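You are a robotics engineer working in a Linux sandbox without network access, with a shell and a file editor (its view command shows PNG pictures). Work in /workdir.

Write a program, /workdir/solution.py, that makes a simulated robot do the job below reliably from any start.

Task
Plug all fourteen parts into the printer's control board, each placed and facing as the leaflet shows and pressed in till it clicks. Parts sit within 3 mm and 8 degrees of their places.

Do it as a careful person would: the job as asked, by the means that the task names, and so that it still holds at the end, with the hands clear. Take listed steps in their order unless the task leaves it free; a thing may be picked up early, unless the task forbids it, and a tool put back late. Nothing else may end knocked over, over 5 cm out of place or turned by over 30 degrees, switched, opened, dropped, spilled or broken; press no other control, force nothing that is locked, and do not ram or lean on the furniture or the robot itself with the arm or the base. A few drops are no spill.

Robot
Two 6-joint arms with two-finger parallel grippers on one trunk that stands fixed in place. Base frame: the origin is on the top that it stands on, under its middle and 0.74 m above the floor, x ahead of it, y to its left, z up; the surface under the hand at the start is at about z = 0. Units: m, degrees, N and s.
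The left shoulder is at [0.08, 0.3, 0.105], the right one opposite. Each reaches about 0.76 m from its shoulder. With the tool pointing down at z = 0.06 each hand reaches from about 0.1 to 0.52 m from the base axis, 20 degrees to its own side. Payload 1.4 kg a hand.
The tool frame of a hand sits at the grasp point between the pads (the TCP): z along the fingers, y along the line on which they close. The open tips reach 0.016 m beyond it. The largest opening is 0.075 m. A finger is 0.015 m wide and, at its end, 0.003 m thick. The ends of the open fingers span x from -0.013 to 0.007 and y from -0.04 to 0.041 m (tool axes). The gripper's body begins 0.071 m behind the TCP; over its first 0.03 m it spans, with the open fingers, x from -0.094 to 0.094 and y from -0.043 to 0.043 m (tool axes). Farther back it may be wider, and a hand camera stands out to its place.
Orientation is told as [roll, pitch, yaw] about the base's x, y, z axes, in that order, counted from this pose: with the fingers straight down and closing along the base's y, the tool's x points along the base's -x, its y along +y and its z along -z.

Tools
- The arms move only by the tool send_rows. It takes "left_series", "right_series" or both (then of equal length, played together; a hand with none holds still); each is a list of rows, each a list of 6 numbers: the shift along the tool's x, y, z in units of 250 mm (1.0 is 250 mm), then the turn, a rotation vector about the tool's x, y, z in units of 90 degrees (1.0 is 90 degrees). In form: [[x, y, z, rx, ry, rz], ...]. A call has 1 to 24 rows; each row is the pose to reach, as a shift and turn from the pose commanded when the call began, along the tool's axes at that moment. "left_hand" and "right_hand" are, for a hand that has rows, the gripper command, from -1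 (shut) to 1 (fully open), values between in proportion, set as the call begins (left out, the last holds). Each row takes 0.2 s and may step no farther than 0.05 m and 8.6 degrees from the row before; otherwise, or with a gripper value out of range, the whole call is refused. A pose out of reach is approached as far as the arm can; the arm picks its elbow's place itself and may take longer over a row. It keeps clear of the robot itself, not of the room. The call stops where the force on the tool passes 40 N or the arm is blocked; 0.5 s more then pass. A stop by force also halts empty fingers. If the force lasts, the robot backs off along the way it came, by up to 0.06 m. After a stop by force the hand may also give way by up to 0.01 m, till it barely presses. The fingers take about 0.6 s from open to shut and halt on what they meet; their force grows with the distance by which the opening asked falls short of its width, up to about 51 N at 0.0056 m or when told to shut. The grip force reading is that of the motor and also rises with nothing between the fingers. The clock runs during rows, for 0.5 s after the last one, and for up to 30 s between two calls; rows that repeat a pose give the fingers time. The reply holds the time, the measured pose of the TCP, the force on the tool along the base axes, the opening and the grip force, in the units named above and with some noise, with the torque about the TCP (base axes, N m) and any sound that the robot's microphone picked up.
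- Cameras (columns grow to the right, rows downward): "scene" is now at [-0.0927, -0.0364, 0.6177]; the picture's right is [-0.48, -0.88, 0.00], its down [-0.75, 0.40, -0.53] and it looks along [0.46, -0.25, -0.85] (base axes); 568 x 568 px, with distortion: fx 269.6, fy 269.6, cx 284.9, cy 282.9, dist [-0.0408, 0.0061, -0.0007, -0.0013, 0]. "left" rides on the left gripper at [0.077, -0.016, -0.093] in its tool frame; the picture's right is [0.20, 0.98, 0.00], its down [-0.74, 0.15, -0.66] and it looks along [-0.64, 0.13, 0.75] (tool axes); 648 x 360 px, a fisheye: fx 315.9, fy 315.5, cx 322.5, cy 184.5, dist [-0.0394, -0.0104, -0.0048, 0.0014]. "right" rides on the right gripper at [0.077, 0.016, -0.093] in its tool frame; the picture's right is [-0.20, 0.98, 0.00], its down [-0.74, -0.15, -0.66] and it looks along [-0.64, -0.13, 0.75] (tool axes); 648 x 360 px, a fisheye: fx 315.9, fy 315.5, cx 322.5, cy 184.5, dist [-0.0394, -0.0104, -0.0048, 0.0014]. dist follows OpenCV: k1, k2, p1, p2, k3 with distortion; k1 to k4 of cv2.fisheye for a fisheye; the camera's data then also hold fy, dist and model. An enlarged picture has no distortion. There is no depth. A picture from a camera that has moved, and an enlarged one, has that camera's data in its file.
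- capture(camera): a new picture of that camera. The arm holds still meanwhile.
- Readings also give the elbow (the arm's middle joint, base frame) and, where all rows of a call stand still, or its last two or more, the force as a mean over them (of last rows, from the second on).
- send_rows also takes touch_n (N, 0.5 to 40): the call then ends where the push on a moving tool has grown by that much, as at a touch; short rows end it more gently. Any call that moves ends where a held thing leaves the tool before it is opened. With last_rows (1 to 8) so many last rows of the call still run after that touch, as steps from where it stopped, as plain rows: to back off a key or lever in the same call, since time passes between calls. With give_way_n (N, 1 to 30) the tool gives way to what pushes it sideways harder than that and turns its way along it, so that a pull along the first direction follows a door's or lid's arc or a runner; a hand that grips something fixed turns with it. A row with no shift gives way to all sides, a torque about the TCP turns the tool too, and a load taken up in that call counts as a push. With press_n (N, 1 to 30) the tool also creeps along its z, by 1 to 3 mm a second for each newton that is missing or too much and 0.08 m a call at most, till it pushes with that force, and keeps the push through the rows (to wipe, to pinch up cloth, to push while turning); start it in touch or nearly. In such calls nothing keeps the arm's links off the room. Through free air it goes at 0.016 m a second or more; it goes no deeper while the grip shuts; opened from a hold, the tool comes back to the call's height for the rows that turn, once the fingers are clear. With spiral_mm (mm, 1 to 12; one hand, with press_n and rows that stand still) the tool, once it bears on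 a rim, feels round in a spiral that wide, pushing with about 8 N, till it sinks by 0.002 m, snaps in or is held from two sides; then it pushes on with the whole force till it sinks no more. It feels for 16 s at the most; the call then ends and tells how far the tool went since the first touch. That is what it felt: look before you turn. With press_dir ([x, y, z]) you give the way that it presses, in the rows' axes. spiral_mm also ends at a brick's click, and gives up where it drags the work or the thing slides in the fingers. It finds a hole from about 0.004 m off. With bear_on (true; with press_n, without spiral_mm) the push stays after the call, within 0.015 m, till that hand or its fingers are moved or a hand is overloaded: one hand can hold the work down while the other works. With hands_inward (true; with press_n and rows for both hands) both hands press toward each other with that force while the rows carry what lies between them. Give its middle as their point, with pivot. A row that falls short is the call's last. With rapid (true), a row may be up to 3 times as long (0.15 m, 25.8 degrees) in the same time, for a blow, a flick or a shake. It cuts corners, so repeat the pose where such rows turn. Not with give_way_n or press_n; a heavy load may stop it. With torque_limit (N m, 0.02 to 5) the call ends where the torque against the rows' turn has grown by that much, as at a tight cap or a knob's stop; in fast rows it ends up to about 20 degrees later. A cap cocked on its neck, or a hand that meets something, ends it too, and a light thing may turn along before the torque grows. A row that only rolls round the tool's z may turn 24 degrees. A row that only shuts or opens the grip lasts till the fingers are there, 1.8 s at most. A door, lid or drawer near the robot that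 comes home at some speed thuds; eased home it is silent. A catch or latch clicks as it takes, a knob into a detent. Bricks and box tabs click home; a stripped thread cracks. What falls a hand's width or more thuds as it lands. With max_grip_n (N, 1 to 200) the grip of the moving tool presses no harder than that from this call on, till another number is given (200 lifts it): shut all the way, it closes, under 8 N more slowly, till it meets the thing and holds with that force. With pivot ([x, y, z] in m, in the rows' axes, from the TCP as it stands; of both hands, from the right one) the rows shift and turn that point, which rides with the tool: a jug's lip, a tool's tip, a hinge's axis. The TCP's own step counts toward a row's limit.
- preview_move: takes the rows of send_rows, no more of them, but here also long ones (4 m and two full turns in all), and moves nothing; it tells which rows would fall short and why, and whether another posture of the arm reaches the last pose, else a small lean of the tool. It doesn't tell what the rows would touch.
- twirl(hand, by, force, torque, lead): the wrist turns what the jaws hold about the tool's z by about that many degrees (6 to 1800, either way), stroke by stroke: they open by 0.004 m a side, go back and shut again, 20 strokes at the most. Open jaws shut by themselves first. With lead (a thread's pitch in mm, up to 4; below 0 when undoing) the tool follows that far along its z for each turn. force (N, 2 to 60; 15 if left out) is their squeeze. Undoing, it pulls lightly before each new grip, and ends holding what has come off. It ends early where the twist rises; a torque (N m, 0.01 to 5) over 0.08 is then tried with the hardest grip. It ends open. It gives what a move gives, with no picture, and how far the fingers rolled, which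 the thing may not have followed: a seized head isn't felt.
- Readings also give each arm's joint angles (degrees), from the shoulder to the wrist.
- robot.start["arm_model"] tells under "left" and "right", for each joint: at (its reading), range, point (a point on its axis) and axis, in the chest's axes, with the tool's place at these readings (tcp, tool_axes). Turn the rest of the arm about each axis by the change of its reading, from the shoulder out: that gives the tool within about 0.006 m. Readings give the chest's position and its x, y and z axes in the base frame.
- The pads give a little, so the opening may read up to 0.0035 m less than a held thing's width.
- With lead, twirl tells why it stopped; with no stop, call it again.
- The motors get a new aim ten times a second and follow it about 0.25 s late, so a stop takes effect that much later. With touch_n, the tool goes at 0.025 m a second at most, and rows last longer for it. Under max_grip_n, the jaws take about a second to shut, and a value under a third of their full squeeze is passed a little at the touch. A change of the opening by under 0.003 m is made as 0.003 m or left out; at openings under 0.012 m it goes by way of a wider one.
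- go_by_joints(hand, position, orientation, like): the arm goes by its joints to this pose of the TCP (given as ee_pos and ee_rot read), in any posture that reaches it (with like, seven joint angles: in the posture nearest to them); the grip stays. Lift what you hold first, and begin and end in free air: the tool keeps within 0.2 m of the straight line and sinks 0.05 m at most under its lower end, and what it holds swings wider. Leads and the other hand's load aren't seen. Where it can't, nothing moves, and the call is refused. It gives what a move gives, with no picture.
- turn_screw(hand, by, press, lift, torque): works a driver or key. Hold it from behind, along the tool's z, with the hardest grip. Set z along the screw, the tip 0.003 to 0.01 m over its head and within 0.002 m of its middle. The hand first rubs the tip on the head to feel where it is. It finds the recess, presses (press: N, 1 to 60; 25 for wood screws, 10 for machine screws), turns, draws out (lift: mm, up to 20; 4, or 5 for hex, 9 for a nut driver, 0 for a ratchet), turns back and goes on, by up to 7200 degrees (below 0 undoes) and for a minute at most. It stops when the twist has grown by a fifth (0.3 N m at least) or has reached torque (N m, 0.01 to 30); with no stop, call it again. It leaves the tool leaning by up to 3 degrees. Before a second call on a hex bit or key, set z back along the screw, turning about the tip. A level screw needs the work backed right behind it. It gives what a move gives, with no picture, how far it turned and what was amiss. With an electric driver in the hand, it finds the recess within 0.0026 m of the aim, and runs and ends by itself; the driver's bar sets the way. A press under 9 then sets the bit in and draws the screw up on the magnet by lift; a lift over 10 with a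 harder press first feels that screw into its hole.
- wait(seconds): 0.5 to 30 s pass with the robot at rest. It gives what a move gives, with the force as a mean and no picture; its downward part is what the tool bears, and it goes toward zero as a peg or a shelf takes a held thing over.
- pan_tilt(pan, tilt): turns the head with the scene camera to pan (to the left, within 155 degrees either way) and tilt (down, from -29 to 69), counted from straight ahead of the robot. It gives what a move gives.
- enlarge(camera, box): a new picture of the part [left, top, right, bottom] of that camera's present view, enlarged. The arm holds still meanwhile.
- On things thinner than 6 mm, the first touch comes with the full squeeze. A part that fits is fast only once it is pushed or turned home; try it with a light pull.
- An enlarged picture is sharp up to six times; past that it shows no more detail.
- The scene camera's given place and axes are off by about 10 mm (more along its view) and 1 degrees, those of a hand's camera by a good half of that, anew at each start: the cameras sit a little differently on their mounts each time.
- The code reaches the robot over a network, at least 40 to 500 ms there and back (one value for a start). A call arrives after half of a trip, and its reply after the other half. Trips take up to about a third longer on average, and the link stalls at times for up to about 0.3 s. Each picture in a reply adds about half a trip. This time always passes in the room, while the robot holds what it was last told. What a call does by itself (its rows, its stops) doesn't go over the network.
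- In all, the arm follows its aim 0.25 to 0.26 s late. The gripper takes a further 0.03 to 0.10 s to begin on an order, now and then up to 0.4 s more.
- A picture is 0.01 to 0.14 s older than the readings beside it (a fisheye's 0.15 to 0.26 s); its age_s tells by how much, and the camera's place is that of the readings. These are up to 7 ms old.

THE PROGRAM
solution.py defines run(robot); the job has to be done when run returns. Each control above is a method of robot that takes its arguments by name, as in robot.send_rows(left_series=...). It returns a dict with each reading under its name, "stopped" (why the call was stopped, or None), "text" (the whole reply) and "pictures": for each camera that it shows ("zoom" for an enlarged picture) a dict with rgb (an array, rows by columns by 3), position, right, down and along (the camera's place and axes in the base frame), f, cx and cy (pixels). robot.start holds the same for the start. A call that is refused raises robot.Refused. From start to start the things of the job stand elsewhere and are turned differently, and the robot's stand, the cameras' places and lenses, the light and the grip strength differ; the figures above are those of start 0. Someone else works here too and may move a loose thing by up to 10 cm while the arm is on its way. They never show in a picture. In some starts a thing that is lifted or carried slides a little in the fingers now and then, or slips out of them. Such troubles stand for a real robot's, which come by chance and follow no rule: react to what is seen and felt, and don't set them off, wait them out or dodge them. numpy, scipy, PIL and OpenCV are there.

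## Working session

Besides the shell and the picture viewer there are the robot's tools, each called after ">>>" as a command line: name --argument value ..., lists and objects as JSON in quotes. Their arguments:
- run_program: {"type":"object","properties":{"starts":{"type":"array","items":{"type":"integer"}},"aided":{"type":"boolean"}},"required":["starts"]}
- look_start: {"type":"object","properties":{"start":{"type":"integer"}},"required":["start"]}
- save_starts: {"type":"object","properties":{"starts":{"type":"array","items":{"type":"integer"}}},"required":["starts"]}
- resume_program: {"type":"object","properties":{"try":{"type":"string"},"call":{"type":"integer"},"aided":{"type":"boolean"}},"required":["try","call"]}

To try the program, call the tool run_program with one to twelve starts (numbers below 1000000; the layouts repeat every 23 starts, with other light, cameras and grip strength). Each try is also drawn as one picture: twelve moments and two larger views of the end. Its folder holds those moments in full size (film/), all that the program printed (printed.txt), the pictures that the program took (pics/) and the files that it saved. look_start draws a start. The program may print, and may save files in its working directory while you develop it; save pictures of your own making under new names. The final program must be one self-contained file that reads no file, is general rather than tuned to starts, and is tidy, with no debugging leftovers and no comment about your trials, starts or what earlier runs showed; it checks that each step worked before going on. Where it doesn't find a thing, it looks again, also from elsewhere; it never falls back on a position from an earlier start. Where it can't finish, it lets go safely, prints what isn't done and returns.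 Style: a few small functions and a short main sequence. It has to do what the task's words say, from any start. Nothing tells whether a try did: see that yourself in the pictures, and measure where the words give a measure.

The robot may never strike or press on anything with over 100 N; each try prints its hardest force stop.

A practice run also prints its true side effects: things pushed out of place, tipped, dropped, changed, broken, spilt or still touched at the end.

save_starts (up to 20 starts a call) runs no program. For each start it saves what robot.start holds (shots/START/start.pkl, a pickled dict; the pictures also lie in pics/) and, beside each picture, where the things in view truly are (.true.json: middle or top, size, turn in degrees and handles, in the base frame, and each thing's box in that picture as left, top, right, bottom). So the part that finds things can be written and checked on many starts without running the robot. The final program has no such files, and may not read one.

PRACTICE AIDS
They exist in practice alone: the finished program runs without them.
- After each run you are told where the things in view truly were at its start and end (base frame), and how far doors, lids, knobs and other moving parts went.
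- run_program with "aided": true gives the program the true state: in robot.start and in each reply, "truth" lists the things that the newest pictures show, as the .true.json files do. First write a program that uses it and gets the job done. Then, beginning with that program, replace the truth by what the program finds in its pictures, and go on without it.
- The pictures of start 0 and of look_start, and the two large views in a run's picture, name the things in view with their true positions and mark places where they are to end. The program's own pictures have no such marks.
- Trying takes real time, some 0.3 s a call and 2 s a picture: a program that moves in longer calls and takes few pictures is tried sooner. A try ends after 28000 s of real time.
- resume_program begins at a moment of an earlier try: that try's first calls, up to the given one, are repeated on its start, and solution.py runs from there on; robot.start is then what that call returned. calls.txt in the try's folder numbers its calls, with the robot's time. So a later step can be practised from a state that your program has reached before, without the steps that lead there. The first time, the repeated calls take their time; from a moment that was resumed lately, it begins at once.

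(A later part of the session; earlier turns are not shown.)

```bash
cd /workdir && ls && ls src dev && wc -l src/*.py && cat /tmp/p1a.txt | tail -30; ps aux | grep python | head
```

```text
__pycache__
dev
old
pics
runs
shots
solution.py
src
start0
dev:
a4.py
a5.py
a6.py
base.py
board.pkl
build.sh
c008.pkl
c008b.pkl
col1.py
col2.py
col3.py
cols.pkl
e1.py
e2.py
e3.py
e4.py
e5.py
fing0.py
fing1.py
finger.pkl
fitboard.py
fitparts.py
fitworld.py
geo.py
hooks.py
hooks0.py
k1.py
k2.py
k3.py
kerr.py
kin.py
kin2.py
kmodel.py
lib.py
mock.py
mont.py
p1.py
p2.py
p3.py
p4.py
parts.pkl
parts0.py
pl.py
pr.py
runlog.py
s1.py
sfm.pkl
sfm.py
sfm2.pkl
sfm2.py
show.py
st1.py
sub.py
t1.pkl
t1.py
t2.py
t3.py
tr.sh
v1.py
v2.py
v3.py
vis.py
w1.py
w2.py
w3.py
w4.py
w5.py
w6.py
w7.py
w8.py
world.pkl
world0.py
world1.pkl
world2.pkl
x1.py
x2.py
x3.py
x4.py
x5.py
x6.py

src:
a_geometry.py
b_vision.py
c_room.py
d_arm.py
e_plan.py
f_look.py
g_job.py
h_main.py
  314 src/a_geometry.py
  249 src/b_vision.py
   69 src/c_room.py
  233 src/d_arm.py
  180 src/e_plan.py
  219 src/f_look.py
  154 src/g_job.py
   65 src/h_main.py
 1483 total
10 34 
11 17 
12 14 
13 15 
14 18 
15 21 
16 18 
17 16 
18 13 
19 12 
agent     6278  0.0  0.0   4320  2664 ?        S    21:25   0:00 grep python
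```

```bash
cd /workdir && cat src/a_geometry.py src/b_vision.py
```

```text
"""Plug the fourteen parts into the printer's control board.

Lengths are in mm. The world frame lies on the table under the middle of the board's case,
with x away from the robot. A part's frame lies under its middle, with its front toward -y.
"""
from collections import Counter, namedtuple
from contextlib import suppress
from functools import cache
from itertools import product

import cv2
import numpy as np
from scipy.optimize import least_squares
from scipy.spatial import ConvexHull


# ---------------------------------------------------------------- geometry

SIGNS = np.array(list(product((-1, 1), repeat=3)))
CORNERS = list(product((-1, 1), repeat=2))
UP = np.array([0, 0, 1.0])
DOWN = np.diag([-1.0, 1.0, -1.0])
DEGREE = np.radians(1)
UNITS = np.repeat([1, DEGREE], 3)
norm = np.linalg.norm


def unit(v):
    return v / (norm(v, axis=-1, keepdims=True) + 1e-12)


def pose(R=np.eye(3), p=(0, 0, 0)):
    T = np.eye(4)
    T[:3, :3], T[:3, 3] = R, p
    return T


def shift(p):
    return pose(p=p)


def inv(T):
    return pose(T[:3, :3].T, -T[:3, :3].T @ T[:3, 3])


def place(T, points):
    return points @ T[:3, :3].T + T[:3, 3]


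def turn(vector):
    return cv2.Rodrigues(np.array(vector, float))[0]


def spin(axis, degrees):
    return turn(np.eye(3)[axis] * np.radians(degrees))


def turn_of(T):
    return cv2.Rodrigues(np.array(T[:3, :3]))[0].ravel()


def angle(A, B):
    return np.degrees(np.arccos(np.clip(((A[:3, :3] * B[:3, :3]).sum() - 1) / 2, -1, 1)))


def nudge(x, about=np.zeros(3)):
    """The pose that turns by x[3:] about a point and shifts by x[:3]."""
    R = turn(x[3:])
    return pose(R, about - R @ about + x[:3])


def offset(T, about=np.zeros(3)):
    """The inverse of nudge."""
    return np.r_[place(T, about) - about, turn_of(T)]


def level(T):
    """The pose with only its shift on the table and its turn about the vertical."""
    return pose(turn(turn_of(T) * UP), T[:3, 3] * (1 - UP))


def facing(z):
    x = unit(np.cross([0, 1, 0] if abs(unit(z)[1]) < 0.95 else [1, 0, 0], z))
    return np.stack([x, np.cross(unit(z), x), unit(z)], 1)


def grid(*axes):
    return np.stack(np.meshgrid(*axes, indexing="ij"), -1).reshape(-1, len(axes)).astype(float)


# ---------------------------------------------------------------- colours

# The streak that each colour makes in (log red/green, log blue/green), and its width.
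HUES = dict(
    mat=((-0.26, 0.21), (-0.33, 0.28), 0.035), grey=((0, 0.01), (-0.01, -0.05), 0.05),
    pcb=((-0.22, -0.11), (-0.55, -0.3), 0.045), green=((-0.45, -0.35), (-0.95, -0.72), 0.05),
    blue=((-0.3, 0.48), (-0.7, 0.95), 0.12), purple=((0.2, 0.5), (0.6, 1.1), 0.13),
    yellow=((0.08, -0.38), (0.3, -1.9), 0.08), orange=((0.45, -0.15), (0.8, -1.15), 0.1),
    red=((0.75, 0.02), (1.5, 0.2), 0.11), pink=((0.6, 0.24), (1.05, 0.42), 0.07),
    teal=((-0.5, 0.05), (-1.6, 0.03), 0.07))
COLOURS = list(HUES) + ["black", "white", "steel", "gold", "air"]
CODE = {name: k for k, name in enumerate(COLOURS)}


def chroma(rgb):
    logs = np.log(rgb + 6)
    return np.stack([logs[..., 0] - logs[..., 1], logs[..., 2] - logs[..., 1]], -1)


@cache
def colour_table():
    cells = grid(np.arange(-2, 2, 0.025), np.arange(-2, 2, 0.025), np.arange(1, 17) ** 2)
    ab, top = cells[:, :2] + 0.0125, cells[:, 2]
    odds = []
    for first, last, width in HUES.values():
        along = np.subtract(last, first)
        near = first + np.clip((ab - first) @ along / (along @ along), 0, 1)[:, None] * along
        var = width ** 2 + (2 / (top + 6)) ** 2
        odds.append((1 + ((ab - near) ** 2).sum(1) / var / 5) ** -3.5 / var ** 0.5 / (var ** 0.5 + norm(along) / 4))
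    p = dict(zip(HUES, odds / np.sum(odds, 0)))
    grey, dark = p["grey"], np.clip((40 - top) / 20, 0, 1)
    p.update(black=np.maximum(dark, grey * np.clip((160 - top) / 60, 0, 1)), grey=np.maximum(grey, dark),
             white=grey * np.clip((top - 25) / 40, 0, 1), steel=np.maximum(grey, 0.25),
             gold=np.maximum(p["yellow"], 0.4 * np.maximum(grey, dark)),
             air=np.maximum(dark, p["mat"] + p["pcb"] + grey))
    return np.stack([p[name] for name in COLOURS], -1).astype(np.float32).reshape(160, 160, 16, -1)


def likeness(rgb):
    """How well, from 0 to 1, each pixel goes with each of COLOURS."""
    ab = np.clip(chroma(rgb) * 40 + 80, 0, 159).astype(int)
    level = np.clip(np.sqrt(rgb.max(-1)) - 0.5, 0, 15).astype(int)
    return colour_table()[ab[..., 0], ab[..., 1], level]


def white_balance(rgb):
    """The gains that make the room, which is mostly grey, neutral."""
    pixels = cv2.GaussianBlur(rgb.astype(np.float32), (0, 0), 1.5).reshape(-1, 3)
    ab = chroma(pixels[(pixels.max(1) > 50) & (pixels.max(1) < 245)])
    grey = np.array([0.03, -0.06])
    for reach in (0.2, 0.2, 0.12, 0.08, 0.05):
        grey = np.median(ab[norm(ab - grey, axis=1) < reach], 0)
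    return np.exp([-grey[0], 0, -grey[1]]).astype(np.float32)


# ---------------------------------------------------------------- shapes

class Shape:
    """Coloured convex solids, with points along their edges."""

    def __init__(self, solids, step=1.0):
        planes, points, along = [], [], []
        for _, v in solids:
            faces = ConvexHull(v).equations
            faces = faces[np.unique(faces.round(5) + 0.0, axis=0, return_index=True)[1]]
            planes.append(faces)
            on = (abs(v @ faces[:, :3].T + faces[:, 3]) < 1e-4).astype(int)
            for i, j in zip(*np.nonzero(np.triu(on @ on.T >= 2, 1))):
                length = norm(v[j] - v[i])
                n = round(length / (step if length < 100 else 2 * step))
                points += [v[i] + (v[j] - v[i]) * (k + 0.5) / n for k in range(n)]
                along += [(v[j] - v[i]) / length] * n
        most = np.arange(max(map(len, planes)))
        self.planes = np.array([p[most % len(p)] for p in planes], np.float32)
        self.points, self.along = np.array(points), np.array(along)
        self.colour = np.array([CODE[c] for c, _ in solids] + [CODE["air"]])
        self.corners = [v for _, v in solids]
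        self.bounds = np.array([(v.min(0), v.max(0)) for v in self.corners])
        self.size = self.bounds[:, 1].max(0) - self.bounds[:, 0].min(0)
        self.centre = self.bounds[:, 0].min(0) + self.size / 2
        self.radius = norm(self.size) / 2

    def cast(self, eye, rays):
        """The colour, distance and normal of what each ray meets first."""
        middle = self.bounds.mean(1) - eye
        ball = (np.diff(self.bounds, axis=1)[:, 0] ** 2).sum(1) / 4
        r, k = np.nonzero((middle ** 2).sum(1) - (rays @ middle.T) ** 2 < ball)
        slope = np.einsum("ijk,ik->ij", self.planes[k, :, :3], rays[r].astype(np.float32)) + 1e-12
        t = -(self.planes[..., :3] @ eye.astype(np.float32) + self.planes[..., 3])[k] / slope
        entry = np.where(slope < 0, t, -np.inf)
        near = entry.max(1)
        hit = np.nonzero((near > 0) & (near <= np.where(slope > 0, t, np.inf).min(1)))[0]
        hit = hit[np.argsort(-near[hit])]
        solid, far, normal = np.full(len(rays), -1), np.full(len(rays), np.inf), np.zeros((len(rays), 3))
        solid[r[hit]], far[r[hit]] = k[hit], near[hit]
        normal[r[hit]] = self.planes[k[hit], entry[hit].argmax(1), :3]
        return self.colour[solid], far, normal


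def block(colour, x, y, z0, z1, sx, sy, bevel=0):
    half = np.array([sx, sy, z1 - z0]) / 2
    insets = bevel * (1 - np.eye(3)) if bevel else [0]
    return colour, np.vstack([SIGNS * (half - inset) for inset in insets]) + (x, y, (z0 + z1) / 2)


def rounded(colour, x, y, z0, z1, sx, sy, r):
    return colour, np.array([(x + a * (sx / 2 - r + r * np.cos(t)), y + b * (sy / 2 - r + r * np.sin(t)), z)
                             for a, b in CORNERS for t in np.radians([0, 30, 60, 90]) for z in (z0, z1)])


def disc(colour, x, y, z0, z1, r, n=12):
    return colour, np.array([(x + r * np.cos(t), y + r * np.sin(t), z)
                             for t in np.arange(n) * 2 * np.pi / n for z in (z0, z1)])


def wall(colour, x, y, z0, z1, axis, inner, length):
    """A socket's wall with its lead-in; inner is the signed place of its inner face."""
    profile = [(0, z0), (2.4, z0), (2.4, z1), (1.2, z1), (0, z1 - 2)]
    v = np.array([(inner + np.sign(inner) * a, b, z) for a, z in profile for b in (-length / 2, length / 2)])
    return colour, v[:, [axis, 1 - axis, 2]] + (x, y, 0)


def socket(colour, x, y, z0, z1, sx, sy, front=None):
    a, b = sx / 2 + 0.5, sy / 2 + 0.5
    return [wall(front or colour, x, y, z0, z1, 0, -a, 2 * b + 4.8), wall(colour, x, y, z0, z1, 0, a, 2 * b + 4.8),
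            wall(colour, x, y, z0, z1, 1, -b, 2 * a), wall(colour, x, y, z0, z1, 1, b, 2 * a),
            block("grey", x, y, z0, z0 + 0.3, 2 * a, 2 * b)]


class Kind(Shape):
    """A kind of part: its own colour, its symmetry, how deep it plugs in, its shape and what the fingers feel."""

    def __init__(self, name, mark, folds, depth, solids, body=None):
        super().__init__(solids)
        self.body = np.array(body or self.bounds)
        self.name, self.mark, self.depth = name, CODE[mark], depth
        self.turns = np.array([pose(spin(2, 360 * k / folds)) for k in range(folds)])
        self.flips = [nudge(np.r_[0, 0, 0, axis * np.pi], self.bounds[0].mean(0)) for axis in np.eye(4)[:, 1:]]
        self.colours = np.unique(self.colour[:-1])


def fuse(colour):
    return Kind(colour + " fuse", colour, 2, 7, [
        block(colour, 0, 0, 6.4, 17, 18.6, 4.9, 0.6), block(colour, 0, 0, 16.4, 18.9, 19.2, 5.5, 0.6),
        *[block("steel", x, 0, 0, 6.4, 5.3, 0.7) for x in (-4.7, 4.7)]], [[(-9.5, -2.7, 0), (9.5, 2.7, 18.9)]])


DRIVER = Kind("stepper driver", "blue", 1, 6, [
    block("purple", 0, 0, 8.5, 10.1, 14.8, 20.3), block("yellow", 0, -8.65, 8.5, 12.5, 14.8, 3.1, 0.3),
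    block("blue", 0, 1.1, 10.1, 13.1, 13.8, 13.7),
    *[block("blue", 3.1 * k, 1.1, 12.8, 24, 1.1, 13.7) for k in range(-2, 3)],
    *[block("black", x, 0, 6, 8.5, 2.2, 20.3) for x in (-6.35, 6.35)],
    *[block("gold", x, 2.54 * (k - 3.5), 0, 6, 0.7, 0.7) for x in (-6.35, 6.35) for k in range(8)]])
RELAY = Kind("heater relay", "orange", 2, 7, [
    block("orange", 0, 0, 5.8, 30.2, 16, 23.2, 1), block("black", 0, 0, 4.8, 7, 16, 23, 0.3),
    *[block("gold", 4.9 * a, 7 * b, 0, 4.8, 0.6, 4.9) for a, b in CORNERS]])
FUSES = [fuse(colour) for colour in ("red", "blue", "yellow")]
FAN = Kind("board fan", "black", 4, 5.5, [
    rounded("black", 0, 0, 0, 10, 40, 40, 3), disc("white", 0, 0, 5, 10.2, 6.5, 16)])
TERMINAL = Kind("terminal block", "green", 1, 7, [
    block("green", 0, 0, 0, 18, 22, 14, 1),
    *[disc("steel", 5.15 * (k - 1.5), 0, 17, 18.6, 2, 8) for k in range(4)],
    *[block("black", 5.15 * (k - 1.5), -7, 9, 14.6, 3.8, 0.3) for k in range(4)]])
CARD = Kind("wireless card", "teal", 1, 7, [
    block("black", 0, 0, 0, 8, 24, 5.8, 0.4), block("teal", 0, 0, 8, 34, 24, 1.6),
    block("steel", 0, -1.7, 10.5, 24.5, 16, 2.2, 0.5)], [[(-12, -3, 0), (12, 3, 34)]])
STICK = Kind("firmware stick", "pink", 2, 10, [
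    rounded("pink", 0, 0, 12, 42, 18, 9, 3), block("steel", 0, 0, 0, 12, 12, 4.5)])

MAT, PCB = 8, 23.5
# The leaflet's steps in their order: the part, and its place on the board.
STEPS = [(kind, pose(spin(2, -90), (x, y, PCB + z))) for kind, x, y, z in [
    *[(DRIVER, 42, 76 - 30 * k, 0) for k in range(5)], (RELAY, 42, -81, 0),
    *[(kind, -3, 78 - 36 * k, 0) for k, kind in enumerate(FUSES)], (FAN, -3, -56, 9.4),
    (TERMINAL, -47, 72, 0), (TERMINAL, -47, 26, 0), (CARD, -47, -22, 0), (STICK, -47, -72, 0)]]
KINDS = {kind for kind, _ in STEPS}
# The floors of the holders that keep the thin parts upright.
SLOTS = [(15, 170 + 50 * k, 9.9) for k in range(3)]
STOCK = [(kind, pose(spin(2, -90), at)) for kind, at in
         [(CARD, (10, -170, 9.9)), (STICK, (-45, -170, 9.9)), (FAN, (10, -255, 15))]]
HOLDERS = {CARD: [(10, -170, 9.9)], STICK: [*SLOTS, (-45, -170, 9.9)], **{kind: SLOTS for kind in FUSES}}


def mat_solids():
    """The mat with its foam strip and its holders."""
    solids = [rounded("mat", 40, 0, 6.5, MAT, 279.6, 659.6, 11), block("grey", 75.3, 219, MAT, 13, 40, 180)]
    for x, y, top, sx, sy in [*[(x, y, 17, 5.6, 19.4) for x, y, _ in SLOTS],
                              (10, -170, 16.5, 6.2, 24.2), (-45, -170, 19.3, 4.7, 12.2)]:
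        solids += socket("white", x, y, 9.6, top, sx, sy) + [block("white", x, y, MAT, 9.6, sx + 15.8, sy + 15.8)]
    return solids + [block("white", 10 + x, -255, MAT, 15, 5, 30) for x in (-12, 12)]


def case_solids():
    """The case with the empty board."""
    solids = [block("pcb", 0, 0, PCB - 1.6, PCB, 136, 200), block("grey", 0, 0, MAT, 11, 147, 211),
              block("grey", -3, -56, PCB, PCB + 1.7, 19.3, 19.3)]
    for s in (-1, 1):
        solids += [block("grey", 74.5 * s, 0, MAT, PCB + 3, 3.2, 204),
                   block("grey", 0, 106.5 * s, MAT, PCB + 3, 140, 3.2)]
    plugs = {DRIVER: ("black", 20.3, 15), RELAY: ("black", 23, 16), TERMINAL: ("green", 14, 22),
             CARD: ("black", 5.8, 24), STICK: ("steel", 4.5, 12),
             **{kind: (COLOURS[kind.mark], 5.4, 19) for kind in FUSES}}
    for kind, seat in STEPS:
        if kind is not FAN:
            colour, sx, sy = plugs[kind]
            solids += socket(colour, *seat[:2, 3], PCB, PCB + kind.depth, sx, sy, "yellow" if kind is DRIVER else None)
    for a, b in CORNERS:
        solids += [block("white", -3 + 17.9 * a, -56 + 17.9 * b, PCB, PCB + 9.4, 9.8, 9.8),
                   wall("white", -3, -56 + 17.4 * b, PCB + 9.4, PCB + 14.9, 0, 20.5 * a, 10.9),
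                   wall("white", -3 + 17.4 * a, -56, PCB + 9.4, PCB + 14.9, 1, 20.5 * b, 10.9)]
    return solids + [disc("steel", 63, 61 - 30 * k, PCB, PCB + 5.4, 3.1) for k in range(5)]


GROUND, CASE, BENCH = Shape(mat_solids(), 3), Shape(case_solids(), 3), Shape(mat_solids() + case_solids(), 3)
# A finger's sections: z, near x, far x, the set-back of its inner face, its thickness.
FINGER = np.array([(15.7, 5.3, -5.6, 0, 2.8), (4.1, 5.3, -15.9, 0, 5), (-11.5, 5.8, -29, 0.8, 7.7),
                   (-35.3, 6.4, -50.1, 2.3, 17.5), (-55.6, 9.3, -71.7, 3.8, 24)])


@cache
def fingers(opening):
    rings = [[[(x, side * (opening / 2 + y), z) for x in (near, far) for y in (inner, outer)]
              for z, near, far, inner, outer in FINGER] for side in (-1, 1)]
    return Shape([("black", np.vstack(ring[k:k + 2])) for ring in rings for k in range(4)], 1.5)


# ---------------------------------------------------------------- pictures

class Picture:
    """A picture, its camera's pose in the world, and the known shapes that it may show."""

    def __init__(self, data, gains):
        self.rgb = cv2.GaussianBlur(data["rgb"].astype(np.float32), (0, 0), 0.7) * gains
        self.size = np.array(self.rgb.shape[1::-1])
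        self.f = np.array([data["f"], data.get("fy", data["f"])])
        self.middle = np.array([data["cx"], data["cy"]])
        self.dist, self.fisheye = data.get("dist"), data.get("model") == "fisheye"
        u, _, vt = np.linalg.svd(np.array([data["right"], data["down"], data["along"]]).T)
        self.told = pose(u @ vt, np.array(data["position"]) * 1000)
        self.camera, self.things = self.told, []

    def project(self, points):
        X = place(inv(self.camera), points)
        xy, k = X[..., :2], self.dist
        if self.fisheye:
            t = np.arctan2(norm(xy, axis=-1, keepdims=True), X[..., 2:])
            xy = unit(xy) * t * np.polyval([*k[3::-1], 1], np.minimum(t * t, 1.7))
        else:
            xy = xy / np.maximum(X[..., 2:], 1e-3)
            if k is not None:
                r2 = np.minimum((xy * xy).sum(-1, keepdims=True), 4)
                xy = xy * (1 + r2 * (k[0] + r2 * k[1]) + 2 * (xy @ [k[3], k[2]])[..., None]) + r2 * [k[3], k[2]]
        return xy * self.f + self.middle

    def holds(self, uv):
        """Which pixels lie in the picture, and in a fisheye's bright circle."""
        inside = ((uv > 2) & (uv < self.size - 3)).all(-1)
        return inside & (norm((uv - self.middle) / self.f, axis=-1) < 0.95) if self.fisheye else inside

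    def read(self, uv):
        flat = uv.reshape(-1, uv.shape[-2], 2).astype(np.float32)
        rgb = cv2.remap(self.rgb, flat, None, cv2.INTER_LINEAR, borderMode=cv2.BORDER_REPLICATE)
        return rgb.reshape(uv.shape[:-1] + (3,))

    def behind(self, points, but=None):
        """The known colour along the ray through each point, and the distance of what can hide a part."""
        eye = self.camera[:3, 3]
        rays, colour = unit(points - eye), np.full(len(points), CODE["grey"])
        depth, cover = np.full((2, len(points)), np.inf)
        for shape, T in self.things:
            if shape is not but:
                c, far, _ = shape.cast(place(inv(T), eye), rays @ T[:3, :3])
                colour, depth = np.where(far < depth, c, colour), np.minimum(far, depth)
                cover = np.where(np.isin(c, (CODE["mat"], CODE["pcb"])), cover, np.minimum(far, cover))
        return colour, cover

    def box(self, centre, radius):
        """The square of the picture that holds a ball."""
        half = np.clip(radius * self.f[0] / norm(centre - self.camera[:3, 3]), 50, self.size.min() / 2)
        middle = np.clip(self.project(centre), half, self.size - half)
        return [round(v) for v in (*middle - half, *middle + half)]


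def outline(picture, shape, T):
    """The shape's edge points that show, with the way across each edge and the colours to both sides."""
    eye = place(inv(T), picture.camera[:3, 3])
    k = np.nonzero(picture.holds(picture.project(place(T, shape.points))))[0]
    ray = shape.points[k] - eye
    across, far = unit(np.cross(shape.along[k], ray)), norm(ray, axis=1)
    (ca, da, na), (cb, db, nb) = (shape.cast(eye, unit(ray + s * across)) for s in (0.15, -0.15))
    ok = (abs(np.minimum(da, db) - far) < 0.9) & ((ca != cb) | ((na * nb).sum(1) < 0.8))
    k, across, far, ca, cb = k[ok], across[ok], far[ok], ca[ok], cb[ok]
    for s in (-0.4, 0.4):
        ok = picture.behind(place(T, shape.points[k] + s * across), None if shape in KINDS else shape)[1] > far - 0.5
        k, across, far, ca, cb = k[ok], across[ok], far[ok], ca[ok], cb[ok]
    return k, across, ca, cb


def edge_terms(picture, shape, T, edges, reach):
    """Look up to reach mm across each edge for it: the normal equations of the pose, and the share found."""
    k, across, ca, cb = edges
    pins = (ca == CODE["gold"]) | (cb == CODE["gold"])
    pixel = norm(place(T, shape.centre) - picture.camera[:3, 3]) / picture.f[0]
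    use = (ca != cb) & ~pins if reach > 0.7 or pixel > 0.4 else np.ones(len(k), bool)
    if use.sum() < 5:
        return np.zeros((6, 6)), np.zeros(6), 0
    P, across, along, ca, cb = shape.points[k[use]], across[use], shape.along[k[use]], ca[use], cb[use]
    uv = picture.project(place(T, P))
    G = np.stack([picture.project(place(T, P + e)) - uv for e in np.eye(3) / 100], -1) * 100
    t = unit((G @ along[..., None])[..., 0])
    n = t[:, ::-1] * [1, -1]
    scale = ((G @ across[..., None])[..., 0] * n).sum(1)
    n, scale = n * np.sign(scale)[:, None], abs(scale) + 1e-6
    span = np.maximum(reach * scale, 1.8)[:, None]
    step = np.maximum(span / 10, 0.7)
    at = np.arange(-13, 14) * step
    line = sum(picture.read((uv + t * step * s)[:, None] + n[:, None] * at[..., None]) for s in (-1, 0, 1)) / 3
    jump = norm(line[:, 3:-1] - line[:, 1:-3], axis=2) / (line[:, 3:-1] + line[:, 1:-3] + 40).mean(2)
    like, rows, at = likeness(line), np.arange(len(P)), at[:, 3:-3]
    a, b = like[rows, :, ca], like[rows, :, cb]
    a, b = np.where((ca == CODE["air"])[:, None], np.maximum(a, 1 - b), a), np.where(
        (cb == CODE["air"])[:, None], np.maximum(b, 1 - a), b)
    fits = (np.maximum(a[:, 5:-1], a[:, 6:]) + 0.03) * (np.maximum(b[:, 1:-5], b[:, :-6]) + 0.03)
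    peaks = (jump[:, 1:-1] >= jump[:, 2:]) & (jump[:, 1:-1] > jump[:, :-2]) & (abs(at) <= span + 0.1)
    score = np.sqrt(jump[:, 1:-1]) * peaks * fits * np.exp(-1.4 * (at / span) ** 2)
    j = score.argmax(1)
    g0, g1, g2 = jump[rows, j], jump[rows, j + 1], jump[rows, j + 2]
    found = np.minimum(g1 / 0.15, 1) * np.minimum(fits[rows, j] * 2, 1) * (score[rows, j] > 0)
    miss = (at[rows, j] + step[:, 0] * np.clip((g0 - g2) / np.minimum(g0 - 2 * g1 + g2, -1e-6), -1, 1) / 2) / scale
    found /= 1 + (miss / np.maximum(0.5 / scale, 0.3 * reach)) ** 2
    J = np.einsum("ij,ijk->ik", n, G) / scale[:, None]
    J = np.hstack([J, np.cross(P - shape.centre, J)])
    w = found / np.maximum(0.4 + reach / 2, 1.5 / scale) ** 2
    return J.T @ (J * w[:, None]), J.T @ (w * miss), found.mean()


def fit(pictures, shape, T, reaches, doubt=(4, 30)):
    """Fit a pose to the edges; doubt is that of T, in mm and degrees. Returns pose, information and match."""
    start, prior = T, np.diag((np.repeat(doubt, 6 // len(doubt)) * UNITS) ** -2.0)
    for reach in reaches:
        edges = [outline(p, shape, T) for p in pictures]
        for _ in range(3):
            A, b, match = map(sum, zip(*[edge_terms(p, shape, T, e, reach) for p, e in zip(pictures, edges)]))
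            pull = prior @ offset(inv(T) @ start, shape.centre)
            T = T @ nudge(1.2 * np.linalg.solve(A + 2 * prior, b + pull), shape.centre)
    return T, A, match / len(pictures)


def evidence(picture, kind, centre, n, cell):
    """On a grid that faces the camera: how much more each pixel goes with the part than with what lies behind."""
    axes = facing(centre - picture.camera[:3, 3])
    side = (np.arange(n) - (n - 1) / 2) * cell
    points = centre + grid(side, side)[:, ::-1] @ axes[:, :2].T
    uv = picture.project(points)
    like = likeness(picture.read(uv.reshape(n, n, 2))).reshape(n * n, -1)
    colour, cover = picture.behind(points)
    other = np.maximum(like[np.arange(n * n), colour], 0.3 * like[:, -1])
    odds = np.log(like[:, kind.colours] + 0.03) - np.log(other[:, None] + 0.06)
    return axes, points, odds * picture.holds(uv)[:, None], cover


def rate(pictures, kind, T):
    """The evidence for the part at this pose and the area that shows of it, in mm2 a picture."""
    total, cell = np.zeros(2), kind.radius / 32
    for picture in pictures:
        _, points, odds, cover = evidence(picture, kind, place(T, kind.centre), 66, cell)
        eye = picture.camera[:3, 3]
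        colour, far, _ = kind.cast(place(inv(T), eye), unit(points - eye) @ T[:3, :3])
        shows = (colour[:, None] == kind.colours) & (far < cover + 0.5)[:, None]
        total += (odds * shows).sum(), shows.sum()
    return total * cell ** 2 / len(pictures)


CELLS = 24


@cache
def templates(kind):
    """The part's colours as seen from all round."""
    k = np.arange(300) + 0.5
    z, a = 1 - k / 150, k * np.pi * (3 - 5 ** 0.5)
    views = np.array([facing(d) for d in np.stack([np.cos(a) * np.sqrt(1 - z * z), np.sin(a) * np.sqrt(1 - z * z), z], 1)])
    side = (np.arange(2 * CELLS) - CELLS + 0.5) * kind.radius / CELLS
    rays = unit(grid([200], side, side)[:, ::-1])
    masks = [kind.cast(kind.centre - 200 * view[:, 2], rays @ view.T)[0][:, None] == kind.colours for view in views]
    return views, np.reshape(masks, (300, CELLS, 2, CELLS, 2, -1)).mean((2, 4), np.float32).reshape(300, -1)


def guesses(picture, kind, centre, within, count):
    """The poses near a point whose templates go best with the picture."""
    views, masks = templates(kind)
    cell = 2 * kind.radius / CELLS
    slack = int(np.ceil(within / cell))
    n = CELLS + 2 * slack
    wide = int(n * 1.42) + 2
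    axes, _, odds, cover = evidence(picture, kind, centre, 2 * wide, cell / 2)
    odds *= (cover > norm(centre - picture.camera[:3, 3]) - 5)[:, None]
    odds = odds.reshape(wide, 2, wide, 2, -1).mean((1, 3), np.float32)
    cells = grid(range(n), range(n))[:, ::-1].reshape(n, n, 2) - (n - 1) / 2
    scores = []
    for roll in range(0, 360, 10):
        uv = (cells @ spin(2, roll)[:2, :2].T + (wide - 1) / 2).astype(np.float32)
        windows = np.lib.stride_tricks.sliding_window_view(cv2.remap(odds, uv, None, 1), (CELLS, CELLS), (0, 1))
        scores.append(windows.transpose(0, 1, 3, 4, 2).reshape(-1, masks.shape[1]) @ masks.T)
    scores, poses = np.array(scores), []
    for k in np.argsort(-scores.max(1).ravel())[:1500]:
        roll, view = divmod(k, len(views))
        rolled = axes @ spin(2, 10 * roll)
        R = rolled @ views[view].T
        if all(angle(R, T @ y) > 30 for T in poses for y in kind.turns):
            down, right = divmod(scores[roll, :, view].argmax(), 2 * slack + 1)
            poses.append(pose(R, centre + rolled[:, :2] @ [right - slack, down - slack] * cell - R @ kind.centre))
            if len(poses) == count:
                break
    return poses


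def best_poses(pictures, kind, poses):
    """Fit each pose; the results as (evidence, area, pose), the best first."""
    rough = [fit(pictures, kind, T, (2.5, 1.5))[0] for T in poses]
    rough.sort(key=lambda T: -rate(pictures, kind, T)[0])
    fine = [fit(pictures, kind, T, (1.2, 0.6, 0.4))[0] for T in rough[:4]]
    return sorted([(*rate(pictures, kind, T), T) for T in fine], key=lambda result: -result[0])


def rate_flips(picture, kind, T):
    """The evidence for the part at about this pose, and turned end for end about each of its axes."""
    T = fit([picture], kind, T, (1.2, 0.6, 0.4))[0]
    return np.array([rate([picture], kind, T @ flip)[0] for flip in kind.flips])


def slide(picture, shape, T, steps):
    """Slide and turn the mat, the case or both on the table till its colours go best with the picture."""
    low, high = shape.centre - shape.size / 2 - 25, shape.centre + shape.size / 2 + 25
    points = grid(*[np.arange(a, b, shape.radius / 26) for a, b in zip(low[:2], high)], [MAT])
    points[(abs(points[:, :2]) < (76, 108)).all(1), 2] = PCB
    colour = shape.cast(3000 * UP, unit(points - 3000 * UP))[0]
    mat, board = np.where(colour == CODE["mat"], 1, -1) * (shape is not CASE), np.where(colour == CODE["pcb"], 2, -1)
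    like = cv2.GaussianBlur(likeness(picture.rgb)[..., [CODE["mat"], CODE["pcb"]]], (0, 0), 2)

    def score(T):
        uv = picture.project(place(T, points))
        ok = picture.holds(uv)
        seen = like[uv[ok, 1].astype(int), uv[ok, 0].astype(int)]
        return seen[:, 0] @ mat[ok] + seen[:, 1] @ board[ok]

    for step in steps:
        moves = grid(*[np.arange(-3, 4)] * 2, np.arange(-2, 3)) * step
        T = max((T @ pose(spin(2, a / max(5, step / 2)), (x, y, 0)) for x, y, a in moves), key=score)
    return T


def spot(picture, kind, points):
    """The parts of a kind that show near these points, 2 mm apart on a level: their (evidence, area, pose)."""
    uv = picture.project(points)
    marked = (likeness(picture.read(uv))[..., kind.mark] > 0.5) & picture.holds(uv)
    if marked.any():
        known = picture.behind(points[marked])[0]
        marked[marked] = known == CODE["mat"] if kind is FAN else known != kind.mark
    width, found = int(kind.radius * 0.6) | 1, []
    amount = cv2.GaussianBlur(marked.astype(np.float32), (0, 0), width / 3)
    while amount.max() > (0.5 if kind is FAN else 0.15) and len(found) < 9:
        centre = points[np.unravel_index(amount.argmax(), amount.shape)]
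        amount[norm(points - centre, axis=-1) < kind.radius * 1.2] = 0
        found.append(best_poses([picture], kind, guesses(picture, kind, centre, 9, 2))[0])
    return found


def crossing(pictures, points):
    """The point nearest to the rays from each picture's camera through its point."""
    rays = [unit(point - picture.camera[:3, 3]) for picture, point in zip(pictures, points)]
    across = [np.eye(3) * 1.005 - np.outer(ray, ray) for ray in rays]
    return np.linalg.solve(sum(across), sum(A @ point for A, point in zip(across, points)))
```

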